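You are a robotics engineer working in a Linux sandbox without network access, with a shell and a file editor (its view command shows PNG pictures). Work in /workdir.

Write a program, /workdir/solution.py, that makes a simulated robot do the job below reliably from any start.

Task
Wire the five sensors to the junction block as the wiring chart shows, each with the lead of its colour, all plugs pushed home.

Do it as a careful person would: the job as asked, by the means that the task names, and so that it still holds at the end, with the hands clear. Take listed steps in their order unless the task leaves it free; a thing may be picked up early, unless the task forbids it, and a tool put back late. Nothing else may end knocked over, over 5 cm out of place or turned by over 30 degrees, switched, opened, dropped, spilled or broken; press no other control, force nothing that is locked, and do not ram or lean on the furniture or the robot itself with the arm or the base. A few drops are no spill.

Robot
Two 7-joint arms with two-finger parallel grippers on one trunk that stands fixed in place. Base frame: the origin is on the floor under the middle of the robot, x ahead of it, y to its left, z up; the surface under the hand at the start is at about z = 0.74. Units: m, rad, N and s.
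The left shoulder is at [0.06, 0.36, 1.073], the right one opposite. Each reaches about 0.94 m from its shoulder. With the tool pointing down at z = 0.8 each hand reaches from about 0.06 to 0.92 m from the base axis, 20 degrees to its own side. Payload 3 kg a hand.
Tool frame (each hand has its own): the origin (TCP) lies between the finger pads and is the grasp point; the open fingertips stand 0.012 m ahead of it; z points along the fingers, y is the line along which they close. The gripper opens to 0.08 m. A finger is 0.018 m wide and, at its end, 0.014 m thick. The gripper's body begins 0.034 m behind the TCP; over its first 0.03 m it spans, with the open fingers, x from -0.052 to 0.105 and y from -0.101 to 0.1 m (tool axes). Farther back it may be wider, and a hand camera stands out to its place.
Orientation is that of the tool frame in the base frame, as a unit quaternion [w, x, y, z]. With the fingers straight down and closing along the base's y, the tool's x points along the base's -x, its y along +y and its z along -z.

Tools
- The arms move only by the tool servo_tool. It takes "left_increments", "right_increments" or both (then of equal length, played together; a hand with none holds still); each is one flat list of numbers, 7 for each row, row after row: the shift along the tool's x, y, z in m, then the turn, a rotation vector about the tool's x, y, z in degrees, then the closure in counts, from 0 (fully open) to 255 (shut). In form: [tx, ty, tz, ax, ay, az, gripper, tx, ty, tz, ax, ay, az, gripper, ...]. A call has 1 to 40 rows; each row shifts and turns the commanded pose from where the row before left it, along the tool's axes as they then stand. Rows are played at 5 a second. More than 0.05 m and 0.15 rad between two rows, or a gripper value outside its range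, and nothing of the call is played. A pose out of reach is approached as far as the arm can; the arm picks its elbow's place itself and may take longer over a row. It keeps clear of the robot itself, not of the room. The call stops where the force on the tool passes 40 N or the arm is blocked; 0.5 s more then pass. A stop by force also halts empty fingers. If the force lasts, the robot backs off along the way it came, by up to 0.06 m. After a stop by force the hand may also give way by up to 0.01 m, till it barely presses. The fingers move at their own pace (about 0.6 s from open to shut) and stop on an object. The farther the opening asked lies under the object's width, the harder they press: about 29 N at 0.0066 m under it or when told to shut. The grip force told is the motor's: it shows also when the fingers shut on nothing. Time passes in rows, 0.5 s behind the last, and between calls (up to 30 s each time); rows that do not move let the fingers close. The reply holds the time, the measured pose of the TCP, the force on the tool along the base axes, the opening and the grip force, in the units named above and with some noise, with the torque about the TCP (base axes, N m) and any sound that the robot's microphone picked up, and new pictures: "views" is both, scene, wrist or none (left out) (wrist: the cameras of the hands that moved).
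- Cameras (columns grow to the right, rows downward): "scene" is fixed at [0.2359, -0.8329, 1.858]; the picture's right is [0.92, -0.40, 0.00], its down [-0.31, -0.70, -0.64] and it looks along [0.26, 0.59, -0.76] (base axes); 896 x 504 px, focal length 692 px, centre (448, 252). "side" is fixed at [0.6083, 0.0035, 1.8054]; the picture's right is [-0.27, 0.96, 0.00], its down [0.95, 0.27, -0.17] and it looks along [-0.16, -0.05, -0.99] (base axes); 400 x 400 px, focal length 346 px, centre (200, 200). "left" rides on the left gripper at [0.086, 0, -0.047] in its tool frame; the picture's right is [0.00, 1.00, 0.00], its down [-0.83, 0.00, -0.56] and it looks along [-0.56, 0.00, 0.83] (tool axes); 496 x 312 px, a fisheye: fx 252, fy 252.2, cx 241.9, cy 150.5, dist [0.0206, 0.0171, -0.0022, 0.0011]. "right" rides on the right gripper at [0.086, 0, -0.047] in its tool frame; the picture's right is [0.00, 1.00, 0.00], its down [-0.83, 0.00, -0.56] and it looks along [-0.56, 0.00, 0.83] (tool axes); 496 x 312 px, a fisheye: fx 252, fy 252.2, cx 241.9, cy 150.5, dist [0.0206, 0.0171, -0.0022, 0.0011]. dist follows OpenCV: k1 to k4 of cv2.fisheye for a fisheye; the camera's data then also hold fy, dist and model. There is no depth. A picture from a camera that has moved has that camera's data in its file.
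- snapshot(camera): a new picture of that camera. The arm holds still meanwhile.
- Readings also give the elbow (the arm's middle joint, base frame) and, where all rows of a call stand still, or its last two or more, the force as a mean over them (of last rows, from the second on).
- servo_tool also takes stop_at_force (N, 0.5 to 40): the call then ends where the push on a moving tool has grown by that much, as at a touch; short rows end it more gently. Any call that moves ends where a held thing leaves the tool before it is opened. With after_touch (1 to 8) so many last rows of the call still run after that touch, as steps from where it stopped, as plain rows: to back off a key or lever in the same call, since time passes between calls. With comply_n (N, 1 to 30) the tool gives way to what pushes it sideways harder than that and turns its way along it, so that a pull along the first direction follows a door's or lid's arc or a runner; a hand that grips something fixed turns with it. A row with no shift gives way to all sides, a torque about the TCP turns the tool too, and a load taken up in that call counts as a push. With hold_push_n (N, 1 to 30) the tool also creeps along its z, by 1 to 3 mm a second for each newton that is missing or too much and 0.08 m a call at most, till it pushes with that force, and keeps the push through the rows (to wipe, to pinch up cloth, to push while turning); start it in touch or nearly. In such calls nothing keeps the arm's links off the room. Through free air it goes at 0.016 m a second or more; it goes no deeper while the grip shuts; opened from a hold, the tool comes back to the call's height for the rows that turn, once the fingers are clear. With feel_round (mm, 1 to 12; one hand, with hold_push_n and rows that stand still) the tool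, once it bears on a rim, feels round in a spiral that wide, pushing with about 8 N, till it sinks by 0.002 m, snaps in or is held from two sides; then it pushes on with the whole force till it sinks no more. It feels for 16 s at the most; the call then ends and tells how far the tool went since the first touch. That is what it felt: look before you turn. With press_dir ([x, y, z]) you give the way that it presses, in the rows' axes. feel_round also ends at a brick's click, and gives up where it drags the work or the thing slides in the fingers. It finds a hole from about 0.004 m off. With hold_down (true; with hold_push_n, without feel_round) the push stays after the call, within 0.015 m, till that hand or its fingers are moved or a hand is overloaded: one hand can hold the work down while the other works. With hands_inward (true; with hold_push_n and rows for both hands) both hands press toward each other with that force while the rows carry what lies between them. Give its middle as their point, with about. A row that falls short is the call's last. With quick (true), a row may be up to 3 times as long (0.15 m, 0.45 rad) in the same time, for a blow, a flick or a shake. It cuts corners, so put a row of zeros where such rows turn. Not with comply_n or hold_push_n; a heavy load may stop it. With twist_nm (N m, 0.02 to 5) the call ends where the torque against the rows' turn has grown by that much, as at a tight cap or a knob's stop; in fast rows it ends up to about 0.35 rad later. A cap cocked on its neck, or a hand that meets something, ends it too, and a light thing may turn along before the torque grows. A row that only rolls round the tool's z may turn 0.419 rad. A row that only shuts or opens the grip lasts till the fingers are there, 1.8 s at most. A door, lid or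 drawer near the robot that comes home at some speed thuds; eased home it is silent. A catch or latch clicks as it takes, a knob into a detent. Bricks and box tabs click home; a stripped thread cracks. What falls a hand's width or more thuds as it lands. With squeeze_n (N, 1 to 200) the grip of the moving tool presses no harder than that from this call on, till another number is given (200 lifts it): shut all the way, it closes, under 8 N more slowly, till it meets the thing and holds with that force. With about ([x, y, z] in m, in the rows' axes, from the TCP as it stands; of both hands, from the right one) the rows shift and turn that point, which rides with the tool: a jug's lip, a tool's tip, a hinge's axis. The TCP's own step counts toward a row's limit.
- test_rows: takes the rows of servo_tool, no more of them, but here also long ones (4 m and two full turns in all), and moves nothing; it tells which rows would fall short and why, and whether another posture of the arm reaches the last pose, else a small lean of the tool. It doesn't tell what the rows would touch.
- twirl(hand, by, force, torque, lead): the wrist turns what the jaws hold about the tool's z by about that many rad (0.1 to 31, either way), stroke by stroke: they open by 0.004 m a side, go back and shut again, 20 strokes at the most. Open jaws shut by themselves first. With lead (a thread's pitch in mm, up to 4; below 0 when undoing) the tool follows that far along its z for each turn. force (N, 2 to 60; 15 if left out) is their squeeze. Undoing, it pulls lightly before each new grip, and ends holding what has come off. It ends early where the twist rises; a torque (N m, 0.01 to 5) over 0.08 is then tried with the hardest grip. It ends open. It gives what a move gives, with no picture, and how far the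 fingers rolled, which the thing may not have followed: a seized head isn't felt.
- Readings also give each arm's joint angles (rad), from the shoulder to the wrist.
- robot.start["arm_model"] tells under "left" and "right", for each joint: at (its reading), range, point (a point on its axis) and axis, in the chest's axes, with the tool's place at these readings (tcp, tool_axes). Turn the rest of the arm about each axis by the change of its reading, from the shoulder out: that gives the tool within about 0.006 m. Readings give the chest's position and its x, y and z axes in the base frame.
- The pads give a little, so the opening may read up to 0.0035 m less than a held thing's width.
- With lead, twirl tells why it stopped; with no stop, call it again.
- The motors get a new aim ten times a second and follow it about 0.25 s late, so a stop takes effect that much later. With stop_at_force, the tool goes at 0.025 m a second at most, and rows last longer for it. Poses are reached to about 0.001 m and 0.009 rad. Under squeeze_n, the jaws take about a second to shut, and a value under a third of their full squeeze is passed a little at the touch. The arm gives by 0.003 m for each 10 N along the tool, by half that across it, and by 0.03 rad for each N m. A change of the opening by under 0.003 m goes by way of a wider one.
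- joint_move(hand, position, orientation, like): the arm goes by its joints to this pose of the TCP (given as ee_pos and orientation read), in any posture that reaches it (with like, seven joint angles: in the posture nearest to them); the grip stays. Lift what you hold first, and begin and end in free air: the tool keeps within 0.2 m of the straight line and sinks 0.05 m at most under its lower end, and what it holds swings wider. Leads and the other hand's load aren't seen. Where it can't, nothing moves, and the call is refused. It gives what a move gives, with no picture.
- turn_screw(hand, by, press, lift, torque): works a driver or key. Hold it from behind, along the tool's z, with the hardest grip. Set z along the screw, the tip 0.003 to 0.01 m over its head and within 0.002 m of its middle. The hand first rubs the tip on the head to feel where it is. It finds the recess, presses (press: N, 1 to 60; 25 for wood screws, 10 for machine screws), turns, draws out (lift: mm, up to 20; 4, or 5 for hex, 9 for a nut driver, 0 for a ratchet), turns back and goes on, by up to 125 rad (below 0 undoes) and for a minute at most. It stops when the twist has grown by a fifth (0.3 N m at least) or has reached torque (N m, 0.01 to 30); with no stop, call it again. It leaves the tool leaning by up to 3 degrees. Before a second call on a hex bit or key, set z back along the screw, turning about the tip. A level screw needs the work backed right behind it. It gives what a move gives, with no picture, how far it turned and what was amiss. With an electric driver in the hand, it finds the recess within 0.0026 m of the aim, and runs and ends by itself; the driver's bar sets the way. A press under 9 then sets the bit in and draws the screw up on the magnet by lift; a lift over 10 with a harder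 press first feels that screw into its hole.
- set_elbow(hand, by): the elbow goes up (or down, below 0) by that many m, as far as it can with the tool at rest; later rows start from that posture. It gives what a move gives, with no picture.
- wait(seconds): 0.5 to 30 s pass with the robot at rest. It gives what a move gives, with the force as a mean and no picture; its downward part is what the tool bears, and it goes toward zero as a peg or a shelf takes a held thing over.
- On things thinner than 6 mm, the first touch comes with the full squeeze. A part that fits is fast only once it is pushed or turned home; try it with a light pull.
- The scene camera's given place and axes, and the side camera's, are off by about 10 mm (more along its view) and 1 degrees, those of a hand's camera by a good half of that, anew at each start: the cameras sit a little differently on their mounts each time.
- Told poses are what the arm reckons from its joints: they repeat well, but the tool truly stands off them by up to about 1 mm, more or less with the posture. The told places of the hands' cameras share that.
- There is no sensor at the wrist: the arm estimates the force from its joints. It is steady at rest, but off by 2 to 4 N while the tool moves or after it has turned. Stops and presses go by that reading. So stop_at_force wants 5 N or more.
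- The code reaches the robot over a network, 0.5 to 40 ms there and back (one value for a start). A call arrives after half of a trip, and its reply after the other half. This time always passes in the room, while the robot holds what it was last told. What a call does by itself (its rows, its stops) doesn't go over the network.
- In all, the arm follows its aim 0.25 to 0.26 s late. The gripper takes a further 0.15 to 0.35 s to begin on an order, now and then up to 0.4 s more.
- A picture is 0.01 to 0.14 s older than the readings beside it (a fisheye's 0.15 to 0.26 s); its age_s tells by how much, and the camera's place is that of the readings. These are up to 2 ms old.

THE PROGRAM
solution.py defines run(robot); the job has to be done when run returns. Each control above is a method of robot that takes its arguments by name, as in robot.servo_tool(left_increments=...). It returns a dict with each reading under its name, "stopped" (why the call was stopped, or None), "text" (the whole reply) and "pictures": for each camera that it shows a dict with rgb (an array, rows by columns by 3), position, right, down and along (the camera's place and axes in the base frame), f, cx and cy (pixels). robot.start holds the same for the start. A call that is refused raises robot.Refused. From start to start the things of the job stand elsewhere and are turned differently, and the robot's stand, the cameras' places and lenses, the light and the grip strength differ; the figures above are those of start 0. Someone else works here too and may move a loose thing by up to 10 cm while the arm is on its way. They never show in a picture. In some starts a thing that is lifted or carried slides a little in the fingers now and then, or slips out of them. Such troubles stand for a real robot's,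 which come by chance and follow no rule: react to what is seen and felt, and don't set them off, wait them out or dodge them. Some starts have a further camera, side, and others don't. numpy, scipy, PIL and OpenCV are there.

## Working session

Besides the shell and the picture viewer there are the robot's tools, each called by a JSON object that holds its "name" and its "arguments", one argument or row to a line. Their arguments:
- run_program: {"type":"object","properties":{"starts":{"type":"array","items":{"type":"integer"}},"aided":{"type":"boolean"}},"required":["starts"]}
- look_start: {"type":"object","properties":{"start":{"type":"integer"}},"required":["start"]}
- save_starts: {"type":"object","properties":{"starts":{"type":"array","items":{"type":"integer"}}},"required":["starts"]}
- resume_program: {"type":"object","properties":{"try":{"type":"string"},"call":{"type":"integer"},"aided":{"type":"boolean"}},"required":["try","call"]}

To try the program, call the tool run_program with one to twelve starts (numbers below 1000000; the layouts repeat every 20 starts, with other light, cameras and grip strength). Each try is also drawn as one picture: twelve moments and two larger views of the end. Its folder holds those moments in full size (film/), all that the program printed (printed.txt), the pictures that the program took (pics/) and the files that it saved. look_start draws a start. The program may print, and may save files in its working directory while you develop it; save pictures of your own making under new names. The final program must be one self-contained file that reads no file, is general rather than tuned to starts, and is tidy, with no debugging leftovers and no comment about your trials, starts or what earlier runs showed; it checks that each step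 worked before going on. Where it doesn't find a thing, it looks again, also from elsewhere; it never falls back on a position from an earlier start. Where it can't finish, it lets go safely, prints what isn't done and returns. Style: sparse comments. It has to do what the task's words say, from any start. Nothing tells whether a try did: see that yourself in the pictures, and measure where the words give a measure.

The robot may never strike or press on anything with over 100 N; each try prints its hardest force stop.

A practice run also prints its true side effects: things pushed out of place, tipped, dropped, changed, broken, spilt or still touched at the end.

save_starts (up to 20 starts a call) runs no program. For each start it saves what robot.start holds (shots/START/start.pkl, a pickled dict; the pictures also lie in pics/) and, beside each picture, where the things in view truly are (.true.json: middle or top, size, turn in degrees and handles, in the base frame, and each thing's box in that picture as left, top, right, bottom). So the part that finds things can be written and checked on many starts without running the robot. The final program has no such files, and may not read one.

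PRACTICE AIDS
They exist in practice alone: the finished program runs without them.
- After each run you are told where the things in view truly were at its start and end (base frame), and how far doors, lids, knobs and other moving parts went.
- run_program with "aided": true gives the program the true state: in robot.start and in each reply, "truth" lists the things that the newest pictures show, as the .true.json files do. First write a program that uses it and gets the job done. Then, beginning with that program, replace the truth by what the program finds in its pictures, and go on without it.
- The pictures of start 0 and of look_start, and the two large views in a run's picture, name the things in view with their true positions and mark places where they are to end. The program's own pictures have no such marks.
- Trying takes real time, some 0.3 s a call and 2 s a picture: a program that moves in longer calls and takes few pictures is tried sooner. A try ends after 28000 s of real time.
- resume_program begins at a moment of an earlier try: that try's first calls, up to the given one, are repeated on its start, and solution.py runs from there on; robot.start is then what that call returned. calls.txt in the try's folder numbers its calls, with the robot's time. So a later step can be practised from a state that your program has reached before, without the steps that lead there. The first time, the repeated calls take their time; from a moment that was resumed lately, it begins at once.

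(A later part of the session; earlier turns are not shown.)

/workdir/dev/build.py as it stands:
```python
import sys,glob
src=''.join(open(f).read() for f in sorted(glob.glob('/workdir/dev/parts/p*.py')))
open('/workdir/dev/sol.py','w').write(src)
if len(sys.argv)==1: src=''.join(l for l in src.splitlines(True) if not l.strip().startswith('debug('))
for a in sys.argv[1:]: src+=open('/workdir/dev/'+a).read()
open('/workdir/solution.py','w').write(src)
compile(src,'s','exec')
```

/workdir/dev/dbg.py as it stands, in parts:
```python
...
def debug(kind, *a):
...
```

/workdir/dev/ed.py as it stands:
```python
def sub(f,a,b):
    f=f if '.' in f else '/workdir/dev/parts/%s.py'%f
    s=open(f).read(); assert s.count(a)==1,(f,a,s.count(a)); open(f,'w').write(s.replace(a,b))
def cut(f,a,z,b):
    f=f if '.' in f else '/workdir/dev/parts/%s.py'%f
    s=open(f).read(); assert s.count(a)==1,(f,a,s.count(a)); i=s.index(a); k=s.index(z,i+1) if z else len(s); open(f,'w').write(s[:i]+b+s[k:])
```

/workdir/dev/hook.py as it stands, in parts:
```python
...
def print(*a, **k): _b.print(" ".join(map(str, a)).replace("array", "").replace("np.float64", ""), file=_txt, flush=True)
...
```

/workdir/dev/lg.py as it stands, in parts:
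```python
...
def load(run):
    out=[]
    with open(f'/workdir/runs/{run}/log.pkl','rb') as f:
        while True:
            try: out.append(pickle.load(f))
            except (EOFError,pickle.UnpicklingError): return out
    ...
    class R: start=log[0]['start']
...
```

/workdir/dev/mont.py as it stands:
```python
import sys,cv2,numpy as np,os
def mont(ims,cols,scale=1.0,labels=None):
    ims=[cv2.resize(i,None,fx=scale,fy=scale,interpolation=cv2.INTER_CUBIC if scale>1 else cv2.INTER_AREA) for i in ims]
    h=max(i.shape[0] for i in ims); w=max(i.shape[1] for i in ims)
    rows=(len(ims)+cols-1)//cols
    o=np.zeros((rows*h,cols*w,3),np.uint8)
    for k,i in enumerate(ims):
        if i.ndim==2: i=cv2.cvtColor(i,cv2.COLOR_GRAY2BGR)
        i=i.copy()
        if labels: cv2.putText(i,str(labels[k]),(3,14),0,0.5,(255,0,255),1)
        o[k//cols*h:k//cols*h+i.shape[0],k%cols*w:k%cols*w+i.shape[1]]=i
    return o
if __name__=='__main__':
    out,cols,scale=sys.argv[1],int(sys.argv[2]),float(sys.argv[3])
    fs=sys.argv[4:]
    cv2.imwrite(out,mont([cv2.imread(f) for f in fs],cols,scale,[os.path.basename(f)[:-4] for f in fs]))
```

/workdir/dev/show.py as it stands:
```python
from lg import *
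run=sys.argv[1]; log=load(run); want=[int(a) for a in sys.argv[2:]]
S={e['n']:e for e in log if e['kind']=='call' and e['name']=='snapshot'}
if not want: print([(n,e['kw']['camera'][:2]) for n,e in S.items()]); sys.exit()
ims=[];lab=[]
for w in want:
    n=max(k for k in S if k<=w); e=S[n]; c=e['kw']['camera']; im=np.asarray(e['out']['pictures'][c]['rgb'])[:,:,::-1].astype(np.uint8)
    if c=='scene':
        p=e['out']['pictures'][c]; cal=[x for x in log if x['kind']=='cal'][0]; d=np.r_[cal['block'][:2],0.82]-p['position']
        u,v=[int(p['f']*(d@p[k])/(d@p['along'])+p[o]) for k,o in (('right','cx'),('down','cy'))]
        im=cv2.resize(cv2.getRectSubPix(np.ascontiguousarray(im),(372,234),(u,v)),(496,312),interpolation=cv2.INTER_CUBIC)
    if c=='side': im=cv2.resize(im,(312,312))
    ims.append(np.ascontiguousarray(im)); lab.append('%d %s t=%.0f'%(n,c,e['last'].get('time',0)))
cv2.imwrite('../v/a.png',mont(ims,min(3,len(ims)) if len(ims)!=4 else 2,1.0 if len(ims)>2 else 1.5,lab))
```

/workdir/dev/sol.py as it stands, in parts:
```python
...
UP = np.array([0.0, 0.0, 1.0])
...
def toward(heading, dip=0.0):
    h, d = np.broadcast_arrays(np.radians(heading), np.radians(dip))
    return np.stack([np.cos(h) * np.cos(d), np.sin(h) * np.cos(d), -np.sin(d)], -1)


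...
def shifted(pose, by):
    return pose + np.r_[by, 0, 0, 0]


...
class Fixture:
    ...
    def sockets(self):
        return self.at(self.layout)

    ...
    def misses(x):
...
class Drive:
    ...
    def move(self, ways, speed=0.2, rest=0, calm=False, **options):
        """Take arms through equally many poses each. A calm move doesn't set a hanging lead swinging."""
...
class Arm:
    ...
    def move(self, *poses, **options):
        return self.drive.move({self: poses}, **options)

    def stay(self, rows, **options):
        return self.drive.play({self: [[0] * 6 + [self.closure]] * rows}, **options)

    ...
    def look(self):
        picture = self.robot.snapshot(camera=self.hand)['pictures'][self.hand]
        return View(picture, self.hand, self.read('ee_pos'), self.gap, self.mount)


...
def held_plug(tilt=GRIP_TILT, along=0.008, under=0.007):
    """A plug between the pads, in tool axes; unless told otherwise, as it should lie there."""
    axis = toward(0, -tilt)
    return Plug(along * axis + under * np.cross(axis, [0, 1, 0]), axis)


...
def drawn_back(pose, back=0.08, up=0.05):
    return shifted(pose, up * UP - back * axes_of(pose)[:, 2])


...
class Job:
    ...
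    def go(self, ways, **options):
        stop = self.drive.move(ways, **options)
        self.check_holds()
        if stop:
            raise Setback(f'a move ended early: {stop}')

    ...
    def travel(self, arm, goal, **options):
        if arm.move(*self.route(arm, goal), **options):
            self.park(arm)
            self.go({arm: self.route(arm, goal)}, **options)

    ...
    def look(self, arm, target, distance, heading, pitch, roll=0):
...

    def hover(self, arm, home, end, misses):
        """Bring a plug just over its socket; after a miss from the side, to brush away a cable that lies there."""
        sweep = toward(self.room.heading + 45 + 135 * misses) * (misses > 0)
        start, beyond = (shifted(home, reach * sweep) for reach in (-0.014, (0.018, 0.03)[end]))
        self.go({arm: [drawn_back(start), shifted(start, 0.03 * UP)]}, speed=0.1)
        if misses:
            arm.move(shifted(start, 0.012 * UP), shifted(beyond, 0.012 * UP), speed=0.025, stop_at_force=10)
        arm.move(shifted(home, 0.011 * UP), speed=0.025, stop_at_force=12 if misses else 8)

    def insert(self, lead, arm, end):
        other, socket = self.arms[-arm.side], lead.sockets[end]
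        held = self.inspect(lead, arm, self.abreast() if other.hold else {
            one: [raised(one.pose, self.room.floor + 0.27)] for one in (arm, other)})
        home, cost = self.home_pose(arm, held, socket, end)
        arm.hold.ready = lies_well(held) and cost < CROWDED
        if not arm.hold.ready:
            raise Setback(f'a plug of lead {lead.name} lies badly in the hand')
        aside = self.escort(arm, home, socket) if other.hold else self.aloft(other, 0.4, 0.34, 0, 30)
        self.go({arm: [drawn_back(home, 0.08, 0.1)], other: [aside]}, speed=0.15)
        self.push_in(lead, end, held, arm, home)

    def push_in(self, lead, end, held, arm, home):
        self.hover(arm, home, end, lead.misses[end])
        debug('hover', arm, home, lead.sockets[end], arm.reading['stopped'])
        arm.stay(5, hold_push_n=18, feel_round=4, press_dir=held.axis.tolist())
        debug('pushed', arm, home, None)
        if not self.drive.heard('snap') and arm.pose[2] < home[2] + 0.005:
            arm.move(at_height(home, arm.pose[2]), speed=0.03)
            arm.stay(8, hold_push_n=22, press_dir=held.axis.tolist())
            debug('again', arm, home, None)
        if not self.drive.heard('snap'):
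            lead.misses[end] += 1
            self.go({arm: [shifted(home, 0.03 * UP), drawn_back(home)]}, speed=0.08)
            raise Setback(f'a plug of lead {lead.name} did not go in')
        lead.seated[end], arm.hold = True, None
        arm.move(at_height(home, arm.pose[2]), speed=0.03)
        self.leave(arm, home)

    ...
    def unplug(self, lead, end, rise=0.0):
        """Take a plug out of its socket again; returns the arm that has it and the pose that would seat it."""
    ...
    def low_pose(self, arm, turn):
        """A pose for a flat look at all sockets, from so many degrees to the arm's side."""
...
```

{"name": "resume_program", "arguments": {
  "try": "048_start254",
  "call": 606,
  "aided": true
}}

```text
start 254: the program ran to its end; ended at 1733 s after 123 calls; force stops 0; side effects: none; picture: runs/049_start254/film.png
truly, at the start (base frame, m): yellow lead middle [0.583, -0.387, 0.743]; yellow plug middle [0.544, -0.28, 0.747], turned -175.0 degrees; yellow plug middle [0.592, -0.273, 0.747], turned 10.0 degrees; orange lead middle [0.414, 0.249, 0.743]; orange plug middle [0.373, 0.142, 0.747], turned 167.0 degrees; orange plug middle [0.421, 0.135, 0.747], turned -6.0 degrees; green lead middle [0.696, 0.289, 0.743]; green plug middle [0.676, 0.176, 0.747], turned -13.0 degrees; green plug middle [0.722, 0.179, 0.747], turned 157.0 degrees; purple lead middle [0.467, -0.398, 0.743]; purple plug middle [0.428, -0.291, 0.747], turned -175.0 degrees; purple plug middle [0.475, -0.284, 0.747], turned 10.0 degrees; black lead middle [0.667, 0.239, 0.745]; black plug middle [0.581, 0.166, 0.747], turned -39.0 degrees; black plug middle [0.618, 0.134, 0.747], turned -33.0 degrees
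truly, at the end (base frame, m): yellow lead middle [0.563, 0.081, 0.855]; yellow plug middle [0.662, 0.07, 0.814], turned -162.0 degrees; yellow plug middle [0.482, 0.022, 0.787], turned -18.0 degrees; orange lead middle [0.57, -0.091, 0.811]; orange plug middle [0.53, 0.025, 0.79], turned -147.0 degrees; orange plug middle [0.621, -0.099, 0.747], turned 104.0 degrees; green lead middle [0.58, -0.104, 0.857]; green plug middle [0.662, -0.05, 0.813], turned -47.0 degrees; green plug middle [0.482, -0.074, 0.787], turned -41.0 degrees; purple lead middle [0.637, -0.024, 0.816]; purple plug middle [0.663, -0.11, 0.813], turned 65.0 degrees; purple plug middle [0.533, -0.026, 0.787], turned -15.0 degrees; black lead middle [0.615, -0.096, 0.827]; black plug middle [0.532, -0.122, 0.787], turned 121.0 degrees; black plug middle [0.663, -0.17, 0.813], turned -35.0 degrees; wiring chart middle [0.859, 0.007, 0.873], turned -88.0 degrees
123 t=1733 seated 9 tries [0, 0, 11, 0, 0]
```

```bash
cd /workdir; cat runs/049_start254/out.txt | cut -c1-220
```

```text
0 t=0 survey [0 0 0 0] [ 0.5073 -0.0502  0.0479] 0.7404244282952639 ['B1 to X5', 'B2 to X1', 'B3 to X7', 'B4 to X2', 'B5 to X4'] [([-0. ,  0.6, -0.1]), ([ 0. , -0.6,  0. ])]
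1 t=1441 insertion right [190. -46.] 8.3
1 t=1441 insertion left [190. -46.] 6.8
   [7 t=1457] heard: pop
10 t=1465 hover [-3.4 -0.4  2.1] [6] None
12 t=1484 pushed [-4.6  5.1 -6. ] [-1.7  2.   1.9] None
14 t=1487 again [ 0.4  0.8 -6.5] [-5.7  3.8 21.3] None
Setback: the lead has slipped
15 t=1490 SETBACK green [-26. -24.  48.] [121. -60.  54.] hands (([  44., -629.,  310.]), (80.0)) (([ 93., -11., 179.]), (3.2))
16 t=1490 insertion right [245. -46.] 3.1
   [22 t=1506] heard: pop
   [24 t=1514] heard: pop
24 t=1514 releasing [2. 1. 3.] [ 2. -1. -2.]
   [25 t=1516] heard: thud
35 t=1536 dangling 0.64 off [ 17. -32.  10.] sw 0 tilt 41@217
35 t=1536 catch l [120. -48.  41.] 0.0
37 t=1546 catching [-10.   5.  -8.]
46 t=1557 held 0.44 along -8.7 under 5.8 tilt 46.6 [ 0.1  0.3 -0.2] 12.6
46 t=1557 insertion right [190. -43.] 8.6
50 t=1570 hover [-0.6  0.5 -0.1] [2] None
52 t=1578 pushed [-1.2 -0.3  3. ] [-0.5 -1.   2.3] None
54 t=1581 again [-0.8  0.1  2.8] [-5.  -3.7 20.9] None
Setback: a plug of lead B3 to X7 did not go in
55 t=1584 SETBACK green [105. -10. 174.] [156. 145. 256.] hands (([ 98., -11., 182.]), (12.6)) (([155., 149., 268.]), (12.9))
   [58 t=1591] elbow
64 t=1594 held 0.43 along -8.9 under 6.3 tilt 45.9 [0.  0.1 0. ] 12.6
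64 t=1594 insertion right [190. -44.] 8.4
68 t=1607 hover [-0.7  0.   0.4] [1] None
70 t=1618 pushed [-1.6  2.2  3. ] [1.5 1.5 1.6] None
72 t=1621 again [0.  0.7 2.4] [-4.1  1.2 21.5] None
Setback: a plug of lead B3 to X7 did not go in
73 t=1623 SETBACK green [102. -10. 172.] [156. 146. 257.] hands (([ 95., -11., 180.]), (12.9)) (([156., 150., 269.]), (12.9))
81 t=1632 held 0.49 along -10.6 under 7.0 tilt 43.2 [ 0.5  0.2 -0. ] 12.9
81 t=1632 insertion right [190. -47.] 8.1
85 t=1645 hover [-0.4 -0.5 -0.2] [3] None
   [87 t=1649] heard: snap
87 t=1649 pushed [-1.2 -0.  -1.1] [-0.7 -1.9  1.3] None
98 t=1671 held 0.42 along -8.4 under 9.2 tilt 40.6 [0.3 0.1 0.1] 12.6
98 t=1671 insertion left [195. -49.] 0.2
101 t=1680 hover [-0.2 -0.2  0.1] [1] None
   [103 t=1684] heard: snap
103 t=1684 pushed [-0.3  0.3 -1.5] [-0.6  0.   0.9] None
123 t=1733 audit y0+ 0.99 -0.2 | y1+ 1.11 0.5 | o0+ 0.67 5.0 | o1+ -0.51 7.2 | g0+ 0.87 0.0 | g1+ 0.71 3.7 | p0+ 1.01 0.0 | p1+ 1.10 0.5 | b0+ 0.74 -0.5 | b1+ 0.84 0.5
123 t=1733 END 9 123 t=1733
```

```bash
cd /workdir/dev && python3 mkres.py 042_start254 33133 'globals()["_LEAD"] = G
arm, home = j.unplug(G, 1, 0.0045)
s = G.sockets[1]
j.travel(R, viewpoint(s, 0.2, [j.room.heading + 180 + 100, -15, 0]), rest=1)
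R.look()
for ang, h, a, b in ((270, 0.0105, 0.012, 0.02),):
    sweep = toward(j.room.heading + ang)
    start, beyond = (shifted(home, reach * sweep) for reach in (-a, b))
    j.go({arm: [drawn_back(start), shifted(start, 0.03 * UP)]}, speed=0.1)
    print(arm.move(shifted(start, h * UP), speed=0.025, stop_at_force=10)); R.look()
    print(arm.move(shifted(beyond, h * UP), speed=0.025, stop_at_force=10)); R.look(); L.look()
    print(arm.move(shifted(home, 0.011 * UP), speed=0.025, stop_at_force=12)); R.look()
    debug("hover", arm, home, s, None)
    arm.stay(5, hold_push_n=18, feel_round=4, press_dir=held_plug().axis.tolist()); R.look(); L.look()
    debug("pushed", arm, home, None)
debug("end", j)'
```

```text
(no output)
```

{"name": "resume_program", "arguments": {
  "try": "048_start254",
  "call": 606,
  "aided": true
}}

```text
start 254: the program crashed; ended at 1471 s after 10 calls; force stops 2, the hardest at 40 N; side effects: sw green lead b is still touched; sw orange lead is still touched; picture: runs/050_start254/film.png
truly, at the start (base frame, m): yellow lead middle [0.583, -0.387, 0.743]; yellow plug middle [0.544, -0.28, 0.747], turned -175.0 degrees; yellow plug middle [0.592, -0.273, 0.747], turned 10.0 degrees; orange lead middle [0.414, 0.249, 0.743]; orange plug middle [0.373, 0.142, 0.747], turned 167.0 degrees; orange plug middle [0.421, 0.135, 0.747], turned -6.0 degrees; green lead middle [0.696, 0.289, 0.743]; green plug middle [0.676, 0.176, 0.747], turned -13.0 degrees; green plug middle [0.722, 0.179, 0.747], turned 157.0 degrees; purple lead middle [0.467, -0.398, 0.743]; purple plug middle [0.428, -0.291, 0.747], turned -175.0 degrees; purple plug middle [0.475, -0.284, 0.747], turned 10.0 degrees; black lead middle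 [0.667, 0.239, 0.745]; black plug middle [0.581, 0.166, 0.747], turned -39.0 degrees; black plug middle [0.618, 0.134, 0.747], turned -33.0 degrees
truly, at the end (base frame, m): yellow lead middle [0.563, 0.08, 0.856]; yellow plug middle [0.662, 0.07, 0.814], turned -162.0 degrees; yellow plug middle [0.482, 0.022, 0.787], turned -18.0 degrees; orange lead middle [0.585, -0.029, 0.888]; orange plug middle [0.532, 0.022, 0.787], turned -124.0 degrees; orange plug middle [0.661, 0.009, 0.814], turned 102.0 degrees; green lead middle [0.561, -0.111, 0.887]; green plug middle [0.483, -0.074, 0.788], turned 0.0 degrees; green plug middle [0.603, -0.058, 0.916], turned -100.0 degrees; purple lead middle [0.636, -0.023, 0.821]; purple plug middle [0.662, -0.11, 0.813], turned 65.0 degrees; purple plug middle [0.533, -0.026, 0.787], turned -15.0 degrees; black lead middle [0.62, -0.095, 0.826]; black plug middle [0.532, -0.122, 0.787], turned 120.0 degrees; black plug middle [0.662, -0.169, 0.813], turned -34.0 degrees; wiring chart middle [0.859, 0.007, 0.873], turned -88.0 degrees
Traceback (most recent call last):
  File "solution.py", line 1984, in run
    _run(REC)
    ~~~~^^^^^
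  File "solution.py", line 1939, in run
    j.travel(R, viewpoint(s, 0.2, [j.room.heading + 180 + 100, -15, 0]), rest=1)
    ~~~~~~~~^^^^^^^^^^^^^^^^^^^^^^^^^^^^^^^^^^^^^^^^^^^^^^^^^^^^^^^^^^^^^^^^^^^^
  File "solution.py", line 1308, in travel
    self.go({arm: self.route(arm, goal)}, **options)
    ~~~~~~~^^^^^^^^^^^^^^^^^^^^^^^^^^^^^^^^^^^^^^^^^
  File "solution.py", line 1273, in go
    raise Setback(f'a move ended early: {stop}')
<run_path>.Setback: a move ended early: stopped in row 21 (right hand): the force on the tool passed its limit at 40 N (the readings are from after the stop) (hand on the other arm); the commanded pose is now the measured one
```

```bash
cd /workdir; d=$(ls runs | tail -1); echo $d; cat runs/$d/out.txt | cut -c1-220; cd dev; python3 show.py $d
```

```text
050_start254
0 t=0 survey [0 0 0 0] [ 0.5073 -0.0502  0.0479] 0.7404244282952639 ['B1 to X5', 'B2 to X1', 'B3 to X7', 'B4 to X2', 'B5 to X4'] [([-0. ,  0.6, -0.1]), ([ 0. , -0.6,  0. ])]
0 t=0 insertion right [190. -46.] 8.3
0 t=0 insertion left [190. -46.] 6.8
   [8 t=1462] stopped in row 20 (right hand): the force on the tool passed its limit at 40 N (the readings are from after the stop); the commanded pose is now the measured one
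   [10 t=1471] stopped in row 21 (right hand): the force on the tool passed its limit at 40 N (the readings are from after the stop) (hand on the other arm); the commanded pose is now the measured one
[]
```

```bash
cd /workdir/dev && cat > sw.sh <<'EOF'
python3 mkres.py 042_start254 33133 'globals()["_LEAD"] = G
arm, home = j.unplug(G, 1, 0.0045)
s = G.sockets[1]
j.travel(R, j.low_pose(R, 85), rest=1)
R.look()
for ang, h, a, b in ('"$1"',):
    sweep = toward(j.room.heading + ang)
    start, beyond = (shifted(home, reach * sweep) for reach in (-a, b))
    j.go({arm: [drawn_back(start), shifted(start, 0.03 * UP)]}, speed=0.1); L.look()
    print(arm.move(shifted(start, h * UP), speed=0.025, stop_at_force=10)); L.look()
    print(arm.move(shifted(beyond, h * UP), speed=0.025, stop_at_force=10)); L.look()
    print(arm.move(shifted(home, 0.011 * UP), speed=0.025, stop_at_force=12)); L.look()
    debug("hover", arm, home, s, None)
    arm.stay(5, hold_push_n=18, feel_round=4, press_dir=held_plug().axis.tolist())
    debug("pushed", arm, home, None); L.look()
debug("end", j)'
EOF
sh sw.sh '(270, 0.0105, 0.012, 0.018)'
```

```text
(no output)
```

{"name": "resume_program", "arguments": {
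  "try": "048_start254",
  "call": 606,
  "aided": true
}}

```text
start 254: the program ran to its end; ended at 1472 s after 20 calls; force stops 0; side effects: sw green lead b is still touched; sw orange lead is still touched; sw green lead is still touched; sw black lead is still touched; picture: runs/051_start254/film.png
truly, at the start (base frame, m): yellow lead middle [0.583, -0.387, 0.743]; yellow plug middle [0.544, -0.28, 0.747], turned -175.0 degrees; yellow plug middle [0.592, -0.273, 0.747], turned 10.0 degrees; orange lead middle [0.414, 0.249, 0.743]; orange plug middle [0.373, 0.142, 0.747], turned 167.0 degrees; orange plug middle [0.421, 0.135, 0.747], turned -6.0 degrees; green lead middle [0.696, 0.289, 0.743]; green plug middle [0.676, 0.176, 0.747], turned -13.0 degrees; green plug middle [0.722, 0.179, 0.747], turned 157.0 degrees; purple lead middle [0.467, -0.398, 0.743]; purple plug middle [0.428, -0.291, 0.747], turned -175.0 degrees; purple plug middle [0.475, -0.284, 0.747], turned 10.0 degrees; black lead middle [0.667, 0.239, 0.745]; black plug middle [0.581, 0.166, 0.747], turned -39.0 degrees; black plug middle [0.618, 0.134, 0.747], turned -33.0 degrees
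truly, at the end (base frame, m): yellow lead middle [0.563, 0.08, 0.856]; yellow plug middle [0.662, 0.07, 0.814], turned -162.0 degrees; yellow plug middle [0.482, 0.022, 0.787], turned -18.0 degrees; orange lead middle [0.619, -0.029, 0.839]; orange plug middle [0.532, 0.022, 0.787], turned -124.0 degrees; orange plug middle [0.663, 0.011, 0.814], turned 101.0 degrees; green lead middle [0.588, -0.106, 0.836]; green plug middle [0.483, -0.074, 0.788], turned 0.0 degrees; green plug middle [0.663, -0.049, 0.813], turned -95.0 degrees; purple lead middle [0.636, -0.023, 0.821]; purple plug middle [0.662, -0.11, 0.813], turned 65.0 degrees; purple plug middle [0.533, -0.026, 0.787], turned -15.0 degrees; black lead middle [0.616, -0.093, 0.822]; black plug middle [0.532, -0.122, 0.787], turned 120.0 degrees; black plug middle [0.662, -0.169, 0.813], turned -34.0 degrees; wiring chart middle [0.859, 0.007, 0.873], turned -88.0 degrees
20 t=1472 seated 9 tries [0, 0, 0, 0, 0]
```

```bash
cd /workdir; d=$(ls runs | tail -1); echo $d; cat runs/$d/out.txt | cut -c1-220 | tail -n +4; cd dev; python3 show.py $d
```

```text
051_start254
None
None
None
17 t=1469 hover [-0.2 -0.3  0.5] [4] None
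   [19 t=1472] heard: snap
19 t=1472 pushed [-0.6  0.5 -0.3] [ 2.1 -1.5  3.4] None
20 t=1472 END 9 20 t=1472
[(9, 'ri'), (11, 'le'), (13, 'le'), (15, 'le'), (17, 'le'), (18, 'sc'), (20, 'le')]
```

```bash
cd /workdir/dev; python3 - <<'EOF'
from lg import *
log=load('051_start254')
S={e['n']:e for e in log if e['kind']=='call' and e['name']=='snapshot'}
ims=[]
for n in (9,11,13,15,17,20):
    e=S[n]; c=e['kw']['camera']; im=np.asarray(e['out']['pictures'][c]['rgb'])[:,:,::-1].astype(np.uint8)
    im=im[60:230,130:350]
    ims.append(cv2.resize(im,None,fx=2,fy=2,interpolation=cv2.INTER_CUBIC))
cv2.imwrite('../v/a.png',np.vstack([np.hstack(ims[:3]),np.hstack(ims[3:])]))
EOF
```

```text
(no output)
```

View /workdir/v/a.png

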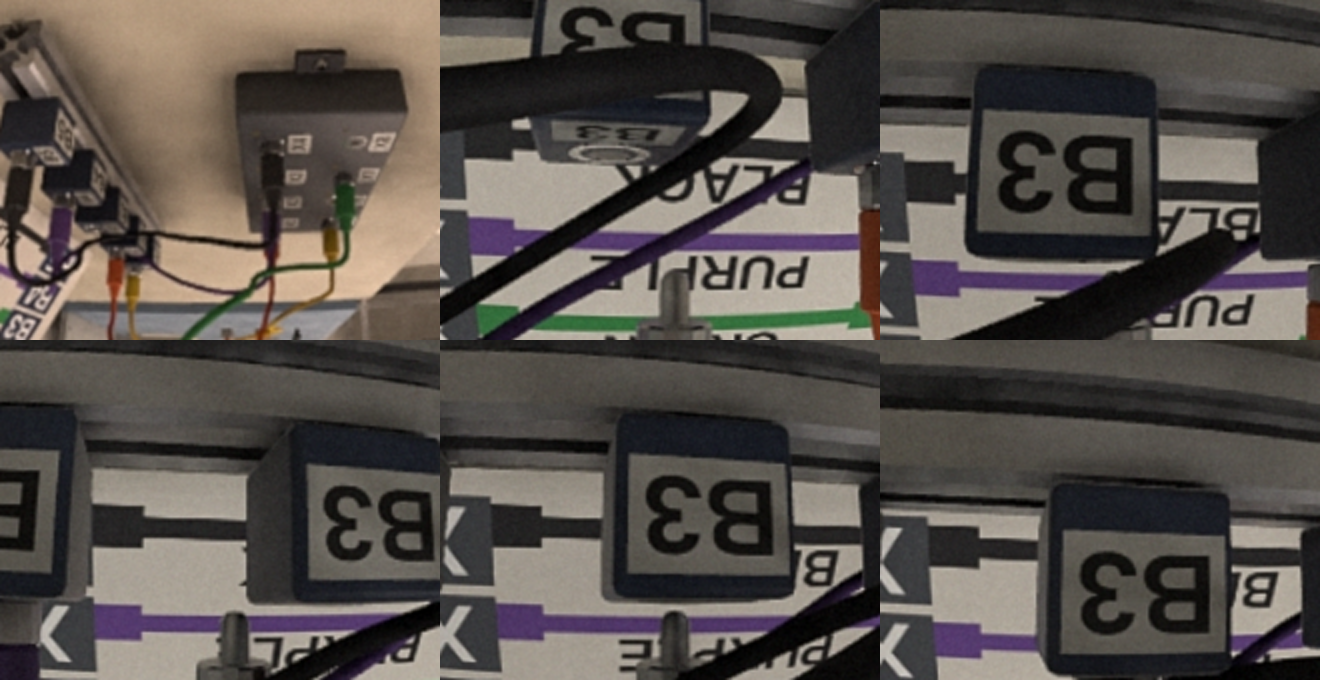

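```bash
cd /workdir/dev && cat > e.py <<'EOF'
from ed import *
cut('p7', "    def hover(self, arm, home, end, misses):", "    def insert(self", '''    def hover(self, arm, home, misses):
        """Bring a plug just over its socket; after a miss from the side, to brush away a cable that lies there."""
        sweep = toward(self.room.heading + 135 * (misses + 1)) * (misses > 0)
        start, beyond = shifted(home, -0.012 * sweep), shifted(home, 0.017 * sweep)
        self.go({arm: [drawn_back(start), shifted(start, 0.03 * UP)]}, speed=0.1)
        if misses:
            arm.move(shifted(start, 0.0108 * UP), shifted(beyond, 0.0108 * UP), speed=0.025, stop_at_force=10)
        arm.move(shifted(home, 0.011 * UP), speed=0.025, stop_at_force=12 if misses else 8)

''')
sub('p7', "self.hover(arm, home, end, lead.misses[end])", "self.hover(arm, home, lead.misses[end])")
EOF
python3 e.py; for r in 041 042 043 044 045 046; do d=$(ls -d ../runs/${r}_*); echo == $d; head -2 $d/out.txt | tail -1 | cut -c1-100; tail -2 $d/out.txt | cut -c1-150; done; grep -n "did not go in" ../runs/040_start254/printed.txt
```

```text
== ../runs/041_start254
== ../runs/042_start254
40 t=69 survey [0.08 0.54 0.94 0.95] [ 0.5073 -0.0502  0.0479] 0.7404244282952639 ['B1 to X5', 'B2 t
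40 t=69 survey [0.08 0.54 0.94 0.95] [ 0.5073 -0.0502  0.0479] 0.7404244282952639 ['B1 to X5', 'B2 to X1', 'B3 to X7', 'B4 to X2', 'B5 to X4'] [([-0. 
== ../runs/043_start254
7 t=624 held 0.39 along -8.9 under 8.5 tilt 41.0 [-0.6 -0.1  0.6] 12.9
Setback: a plug of lead B3 to X7 did not go in
try False
== ../runs/044_start254
7 t=624 held 0.38 along -8.9 under 8.4 tilt 41.4 [-0.1 -0.2  0.6] 12.9
34 t=692 caught [0.0108 0.0339 0.0514] [ 0.5 -1.4 -2.2]
try True
== ../runs/045_start254
7 t=624 held 0.40 along -9.0 under 8.4 tilt 41.4 [ 0.3 -0.8  0.5] 12.9
49 t=721 pushed [-0.6  1.1 -1. ] [-1.3 -0.3  1.1] None
try True
== ../runs/046_start254
14 t=1225 audit y0+ 0.99 0.0 | y1+ 0.95 0.5 | o0+ 0.97 3.8 | o1+ 0.96 -0.0 | g0+ 0.88 0.3 | g1+ 1.03
97 t=1440 audit y0+ 0.99 -0.2 | y1+ 1.06 0.5 | o0+ 0.99 -0.0 | o1+ 1.01 0.5 | g0+ 0.88 0.0 | g1+ 1.10 6.0 | p0+ 1.04 0.0 | p1+ 0.89 -0.8 | b0+ 0.73 -0
97 t=1440 END 10 97 t=1440
2:Setback: a plug of lead B3 to X7 did not go in
3:Setback: a plug of lead B3 to X7 did not go in
4:Setback: a plug of lead B3 to X7 did not go inhead: cannot open '../runs/041_start254/out.txt' for reading: No such file or directory
tail: cannot open '../runs/041_start254/out.txt' for reading: No such file or directory
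```

```bash
cd /workdir/dev; cat ../runs/045_start254/out.txt | cut -c1-150; awk '$2>600 && $2<630' ../runs/040_start254/calls.txt
```

```text
0 t=0 survey [0 0 0 0] [ 0.5073 -0.0502  0.0479] 0.7404244282952639 ['B1 to X5', 'B2 to X1', 'B3 to X7', 'B4 to X2', 'B5 to X4'] [([-0. ,  0.6, -0.1])
7 t=624 held 0.40 along -9.0 under 8.4 tilt 41.4 [ 0.3 -0.8  0.5] 12.9
7 t=624 insertion left [ 70. -49.] 2.3
11 t=637 hover [-0.  -0.6 -0.4] [1] None
13 t=644 pushed [-0.4  0.6  2.2] [0.1 0.4 2.2] None
15 t=647 again [ 0.5 -0.3  1.4] [-5.9  3.8 22.3] None
Setback: a plug of lead B3 to X7 did not go in
try False
23 t=658 held 0.40 along -7.9 under 8.4 tilt 41.4 [ 0.4 -0.7  0.2] 12.9
23 t=658 insertion left [ 70. -49.] 2.3
27 t=671 hover [ 0.5 -0.4  0.4] [1] None
29 t=677 pushed [0.1 1.  1.7] [ 0.1 -3.1  0.5] None
   [31 t=680] heard: snap
31 t=680 again [-0.3 -0.3 -1. ] [-6.8  0.2 22.3] None
   [34 t=684] stopped in row 3 (left hand): the force on the tool changed by as much as was asked; the commanded pose now lies on the row's line, as f
34 t=684 caught [ 0.0006 -0.0002 -0.0051] [-0.2 -1.2  2.2]
try True
43 t=705 held 0.47 along -8.0 under 8.5 tilt 42.9 [ 0.3 -0.4 -0.9] 12.9
43 t=705 insertion right [145. -47.] 0.8
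47 t=717 hover [-0.5  0.   0.6] [1] None
   [49 t=721] heard: snap
49 t=721 pushed [-0.6  1.1 -1. ] [-1.3 -0.3  1.1] None
try True
263 601.6 s servo_tool
264 604.9 s servo_tool
265 606.8 s servo_tool
266 612.1 s servo_tool
267 613.1 s servo_tool
268 613.1 s snapshot
269 613.1 s snapshot
270 615.3 s servo_tool
271 615.3 s snapshot
272 615.4 s snapshot
273 621.2 s servo_tool
274 623.7 s servo_tool
275 625.4 s servo_tool
```

```bash
cd /workdir/dev; python3 mkres.py 042_start254 00033 'globals()["_LEAD"] = G
for _ in range(5):
    if not all(G.seated): print("try", worked(j.advance, G))
j.audit(); debug("end", j)'
```

```text
(no output)
```

{"name": "resume_program", "arguments": {
  "try": "040_start254",
  "call": 265,
  "aided": true
}}

```text
start 254: the program ran to its end; ended at 718 s after 50 calls; force stops 0; side effects: none; picture: runs/052_start254/film.png
truly, at the start (base frame, m): yellow lead middle [0.583, -0.387, 0.743]; yellow plug middle [0.544, -0.28, 0.747], turned -175.0 degrees; yellow plug middle [0.592, -0.273, 0.747], turned 10.0 degrees; orange lead middle [0.414, 0.249, 0.743]; orange plug middle [0.373, 0.142, 0.747], turned 167.0 degrees; orange plug middle [0.421, 0.135, 0.747], turned -6.0 degrees; green lead middle [0.696, 0.289, 0.743]; green plug middle [0.676, 0.176, 0.747], turned -13.0 degrees; green plug middle [0.722, 0.179, 0.747], turned 157.0 degrees; purple lead middle [0.467, -0.398, 0.743]; purple plug middle [0.428, -0.291, 0.747], turned -175.0 degrees; purple plug middle [0.475, -0.284, 0.747], turned 10.0 degrees; black lead middle [0.667, 0.239, 0.745]; black plug middle [0.581, 0.166, 0.747], turned -39.0 degrees; black plug middle [0.618, 0.134, 0.747], turned -33.0 degrees
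truly, at the end (base frame, m): yellow lead middle [0.584, -0.387, 0.743]; yellow plug middle [0.555, -0.279, 0.747], turned 10.0 degrees; yellow plug middle [0.592, -0.273, 0.747], turned 9.0 degrees; orange lead middle [0.414, 0.249, 0.743]; orange plug middle [0.373, 0.142, 0.747], turned 167.0 degrees; orange plug middle [0.421, 0.135, 0.747], turned -6.0 degrees; green lead middle [0.58, -0.095, 0.89]; green plug middle [0.483, -0.074, 0.788], turned -73.0 degrees; green plug middle [0.662, -0.05, 0.813], turned -99.0 degrees; purple lead middle [0.637, -0.017, 0.845]; purple plug middle [0.662, -0.11, 0.813], turned 64.0 degrees; purple plug middle [0.533, -0.026, 0.787], turned -15.0 degrees; black lead middle [0.616, -0.094, 0.825]; black plug middle [0.532, -0.122, 0.787], turned 120.0 degrees; black plug middle [0.662, -0.169, 0.813], turned -34.0 degrees; wiring chart middle [0.859, 0.007, 0.873], turned -88.0 degrees
50 t=718 seated 6 tries [0, 0, 0, 0, 0]
```

```bash
cd /workdir; d=$(ls runs | tail -1); echo $d; cat runs/$d/out.txt | cut -c1-200 | tail -n +2
```

```text
052_start254
7 t=616 held 0.38 along -9.0 under 8.4 tilt 41.8 [ 0.5 -0.1  0.9] 12.9
7 t=616 insertion left [ 70. -48.] 2.3
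10 t=625 hover [-0.  -0.1 -0.5] [1] None
12 t=635 pushed [2.3 0.3 3. ] [-1.1  1.   3. ] None
   [14 t=638] heard: snap
14 t=638 again [ 0.4 -0.2 -2.6] [-7.7  2.5 21.9] None
   [17 t=642] stopped in row 2 (left hand): the force on the tool changed by as much as was asked; the commanded pose now lies on the row's line, as far along as the tool got
17 t=642 caught [ 0.      0.0002 -0.0067] [-0.3  0.7  1.6]
try True
26 t=663 held 0.45 along -8.1 under 8.2 tilt 42.5 [ 0.1 -0.  -0.6] 12.4
26 t=663 insertion right [145. -48.] 0.8
29 t=672 hover [-0.2  0.3 -0.4] [1] None
   [31 t=676] heard: snap
31 t=676 pushed [-0.4  0.9 -1.2] [ 0.8 -1.2  1.8] None
try True
50 t=718 audit g0+ 0.84 0.2 | g1+ 0.60 0.5 | p0+ 1.05 -0.0 | p1+ 1.10 0.0 | b0+ 0.76 -0.3 | b1+ 0.76 0.5
50 t=718 END 6 50 t=718
```

```bash
cd /workdir/dev; python3 build.py; cp -r parts parts_v6; cp ../solution.py final_053.py; awk 'length>120' ../solution.py; wc -l ../solution.py; grep -n "debug\|truth\|open(\|REC\|pickle" ../solution.py; python3 -m pyflakes ../solution.py 2>&1 | head; grep -n "#" ../solution.py; sed -n 1,30p ../solution.py
```

```text
1892 ../solution.py
python3.13: No module named pyflakes
22:# The hand camera in tool axes: its place, and its right, down and along as columns.
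40:# ---------------------------------------------------------------- geometry
186:# ---------------------------------------------------------------- pictures
253:# ---------------------------------------------------------------- block, rail and chart
477:# ---------------------------------------------------------------- leads
479:# A plug along its axis, from its middle: cone, coloured body, metal collar and pin.
490:# Outline points: along, aside, toward the camera, the same as seen from the front, and the outward normal.
500:# Along the axis: the colour goes on behind the plug, but not before it.
706:    # An edge much higher than the whole outline suggests is that of a cable in front.
799:# ---------------------------------------------------------------- arms
976:# ---------------------------------------------------------------- room
1061:# ---------------------------------------------------------------- plans
1234:        # At a sensor the hand leans to its own side, away from the other hand and from the cables.
1249:# ---------------------------------------------------------------- the job
1267:    # moving and looking
1339:    # the survey
1403:    # the order of the leads
1431:    # handling a lead
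1517:    # handing a lead from one hand to the other
1637:    # plugging in
1829:    # checking the work
"""Wire five sensors to a junction block as the wiring chart shows.

One hand picks a lead off the bench and lets it hang, and the other one catches the
hanging plug. Once both plugs lie well between the fingers, one hand pushes its plug
into the sensor and the other one into the port.
"""
import contextlib
import itertools
import time

import cv2
import numpy as np
from scipy.ndimage import gaussian_filter1d
from scipy.optimize import least_squares, linear_sum_assignment
from scipy.sparse.csgraph import dijkstra
from scipy.spatial import cKDTree
from scipy.spatial.transform import Rotation

UP = np.array([0.0, 0.0, 1.0])
BENCH_Z = 0.74

# The hand camera in tool axes: its place, and its right, down and along as columns.
CAMERA_AT = np.array([0.086, 0.0, -0.047])
CAMERA_AXES = np.array([[0, 1, 0], [-0.827, 0, -0.5622], [-0.5622, 0, 0.827]]).T


class Setback(Exception):
    """A step didn't work; the scene has to be looked at anew."""
```

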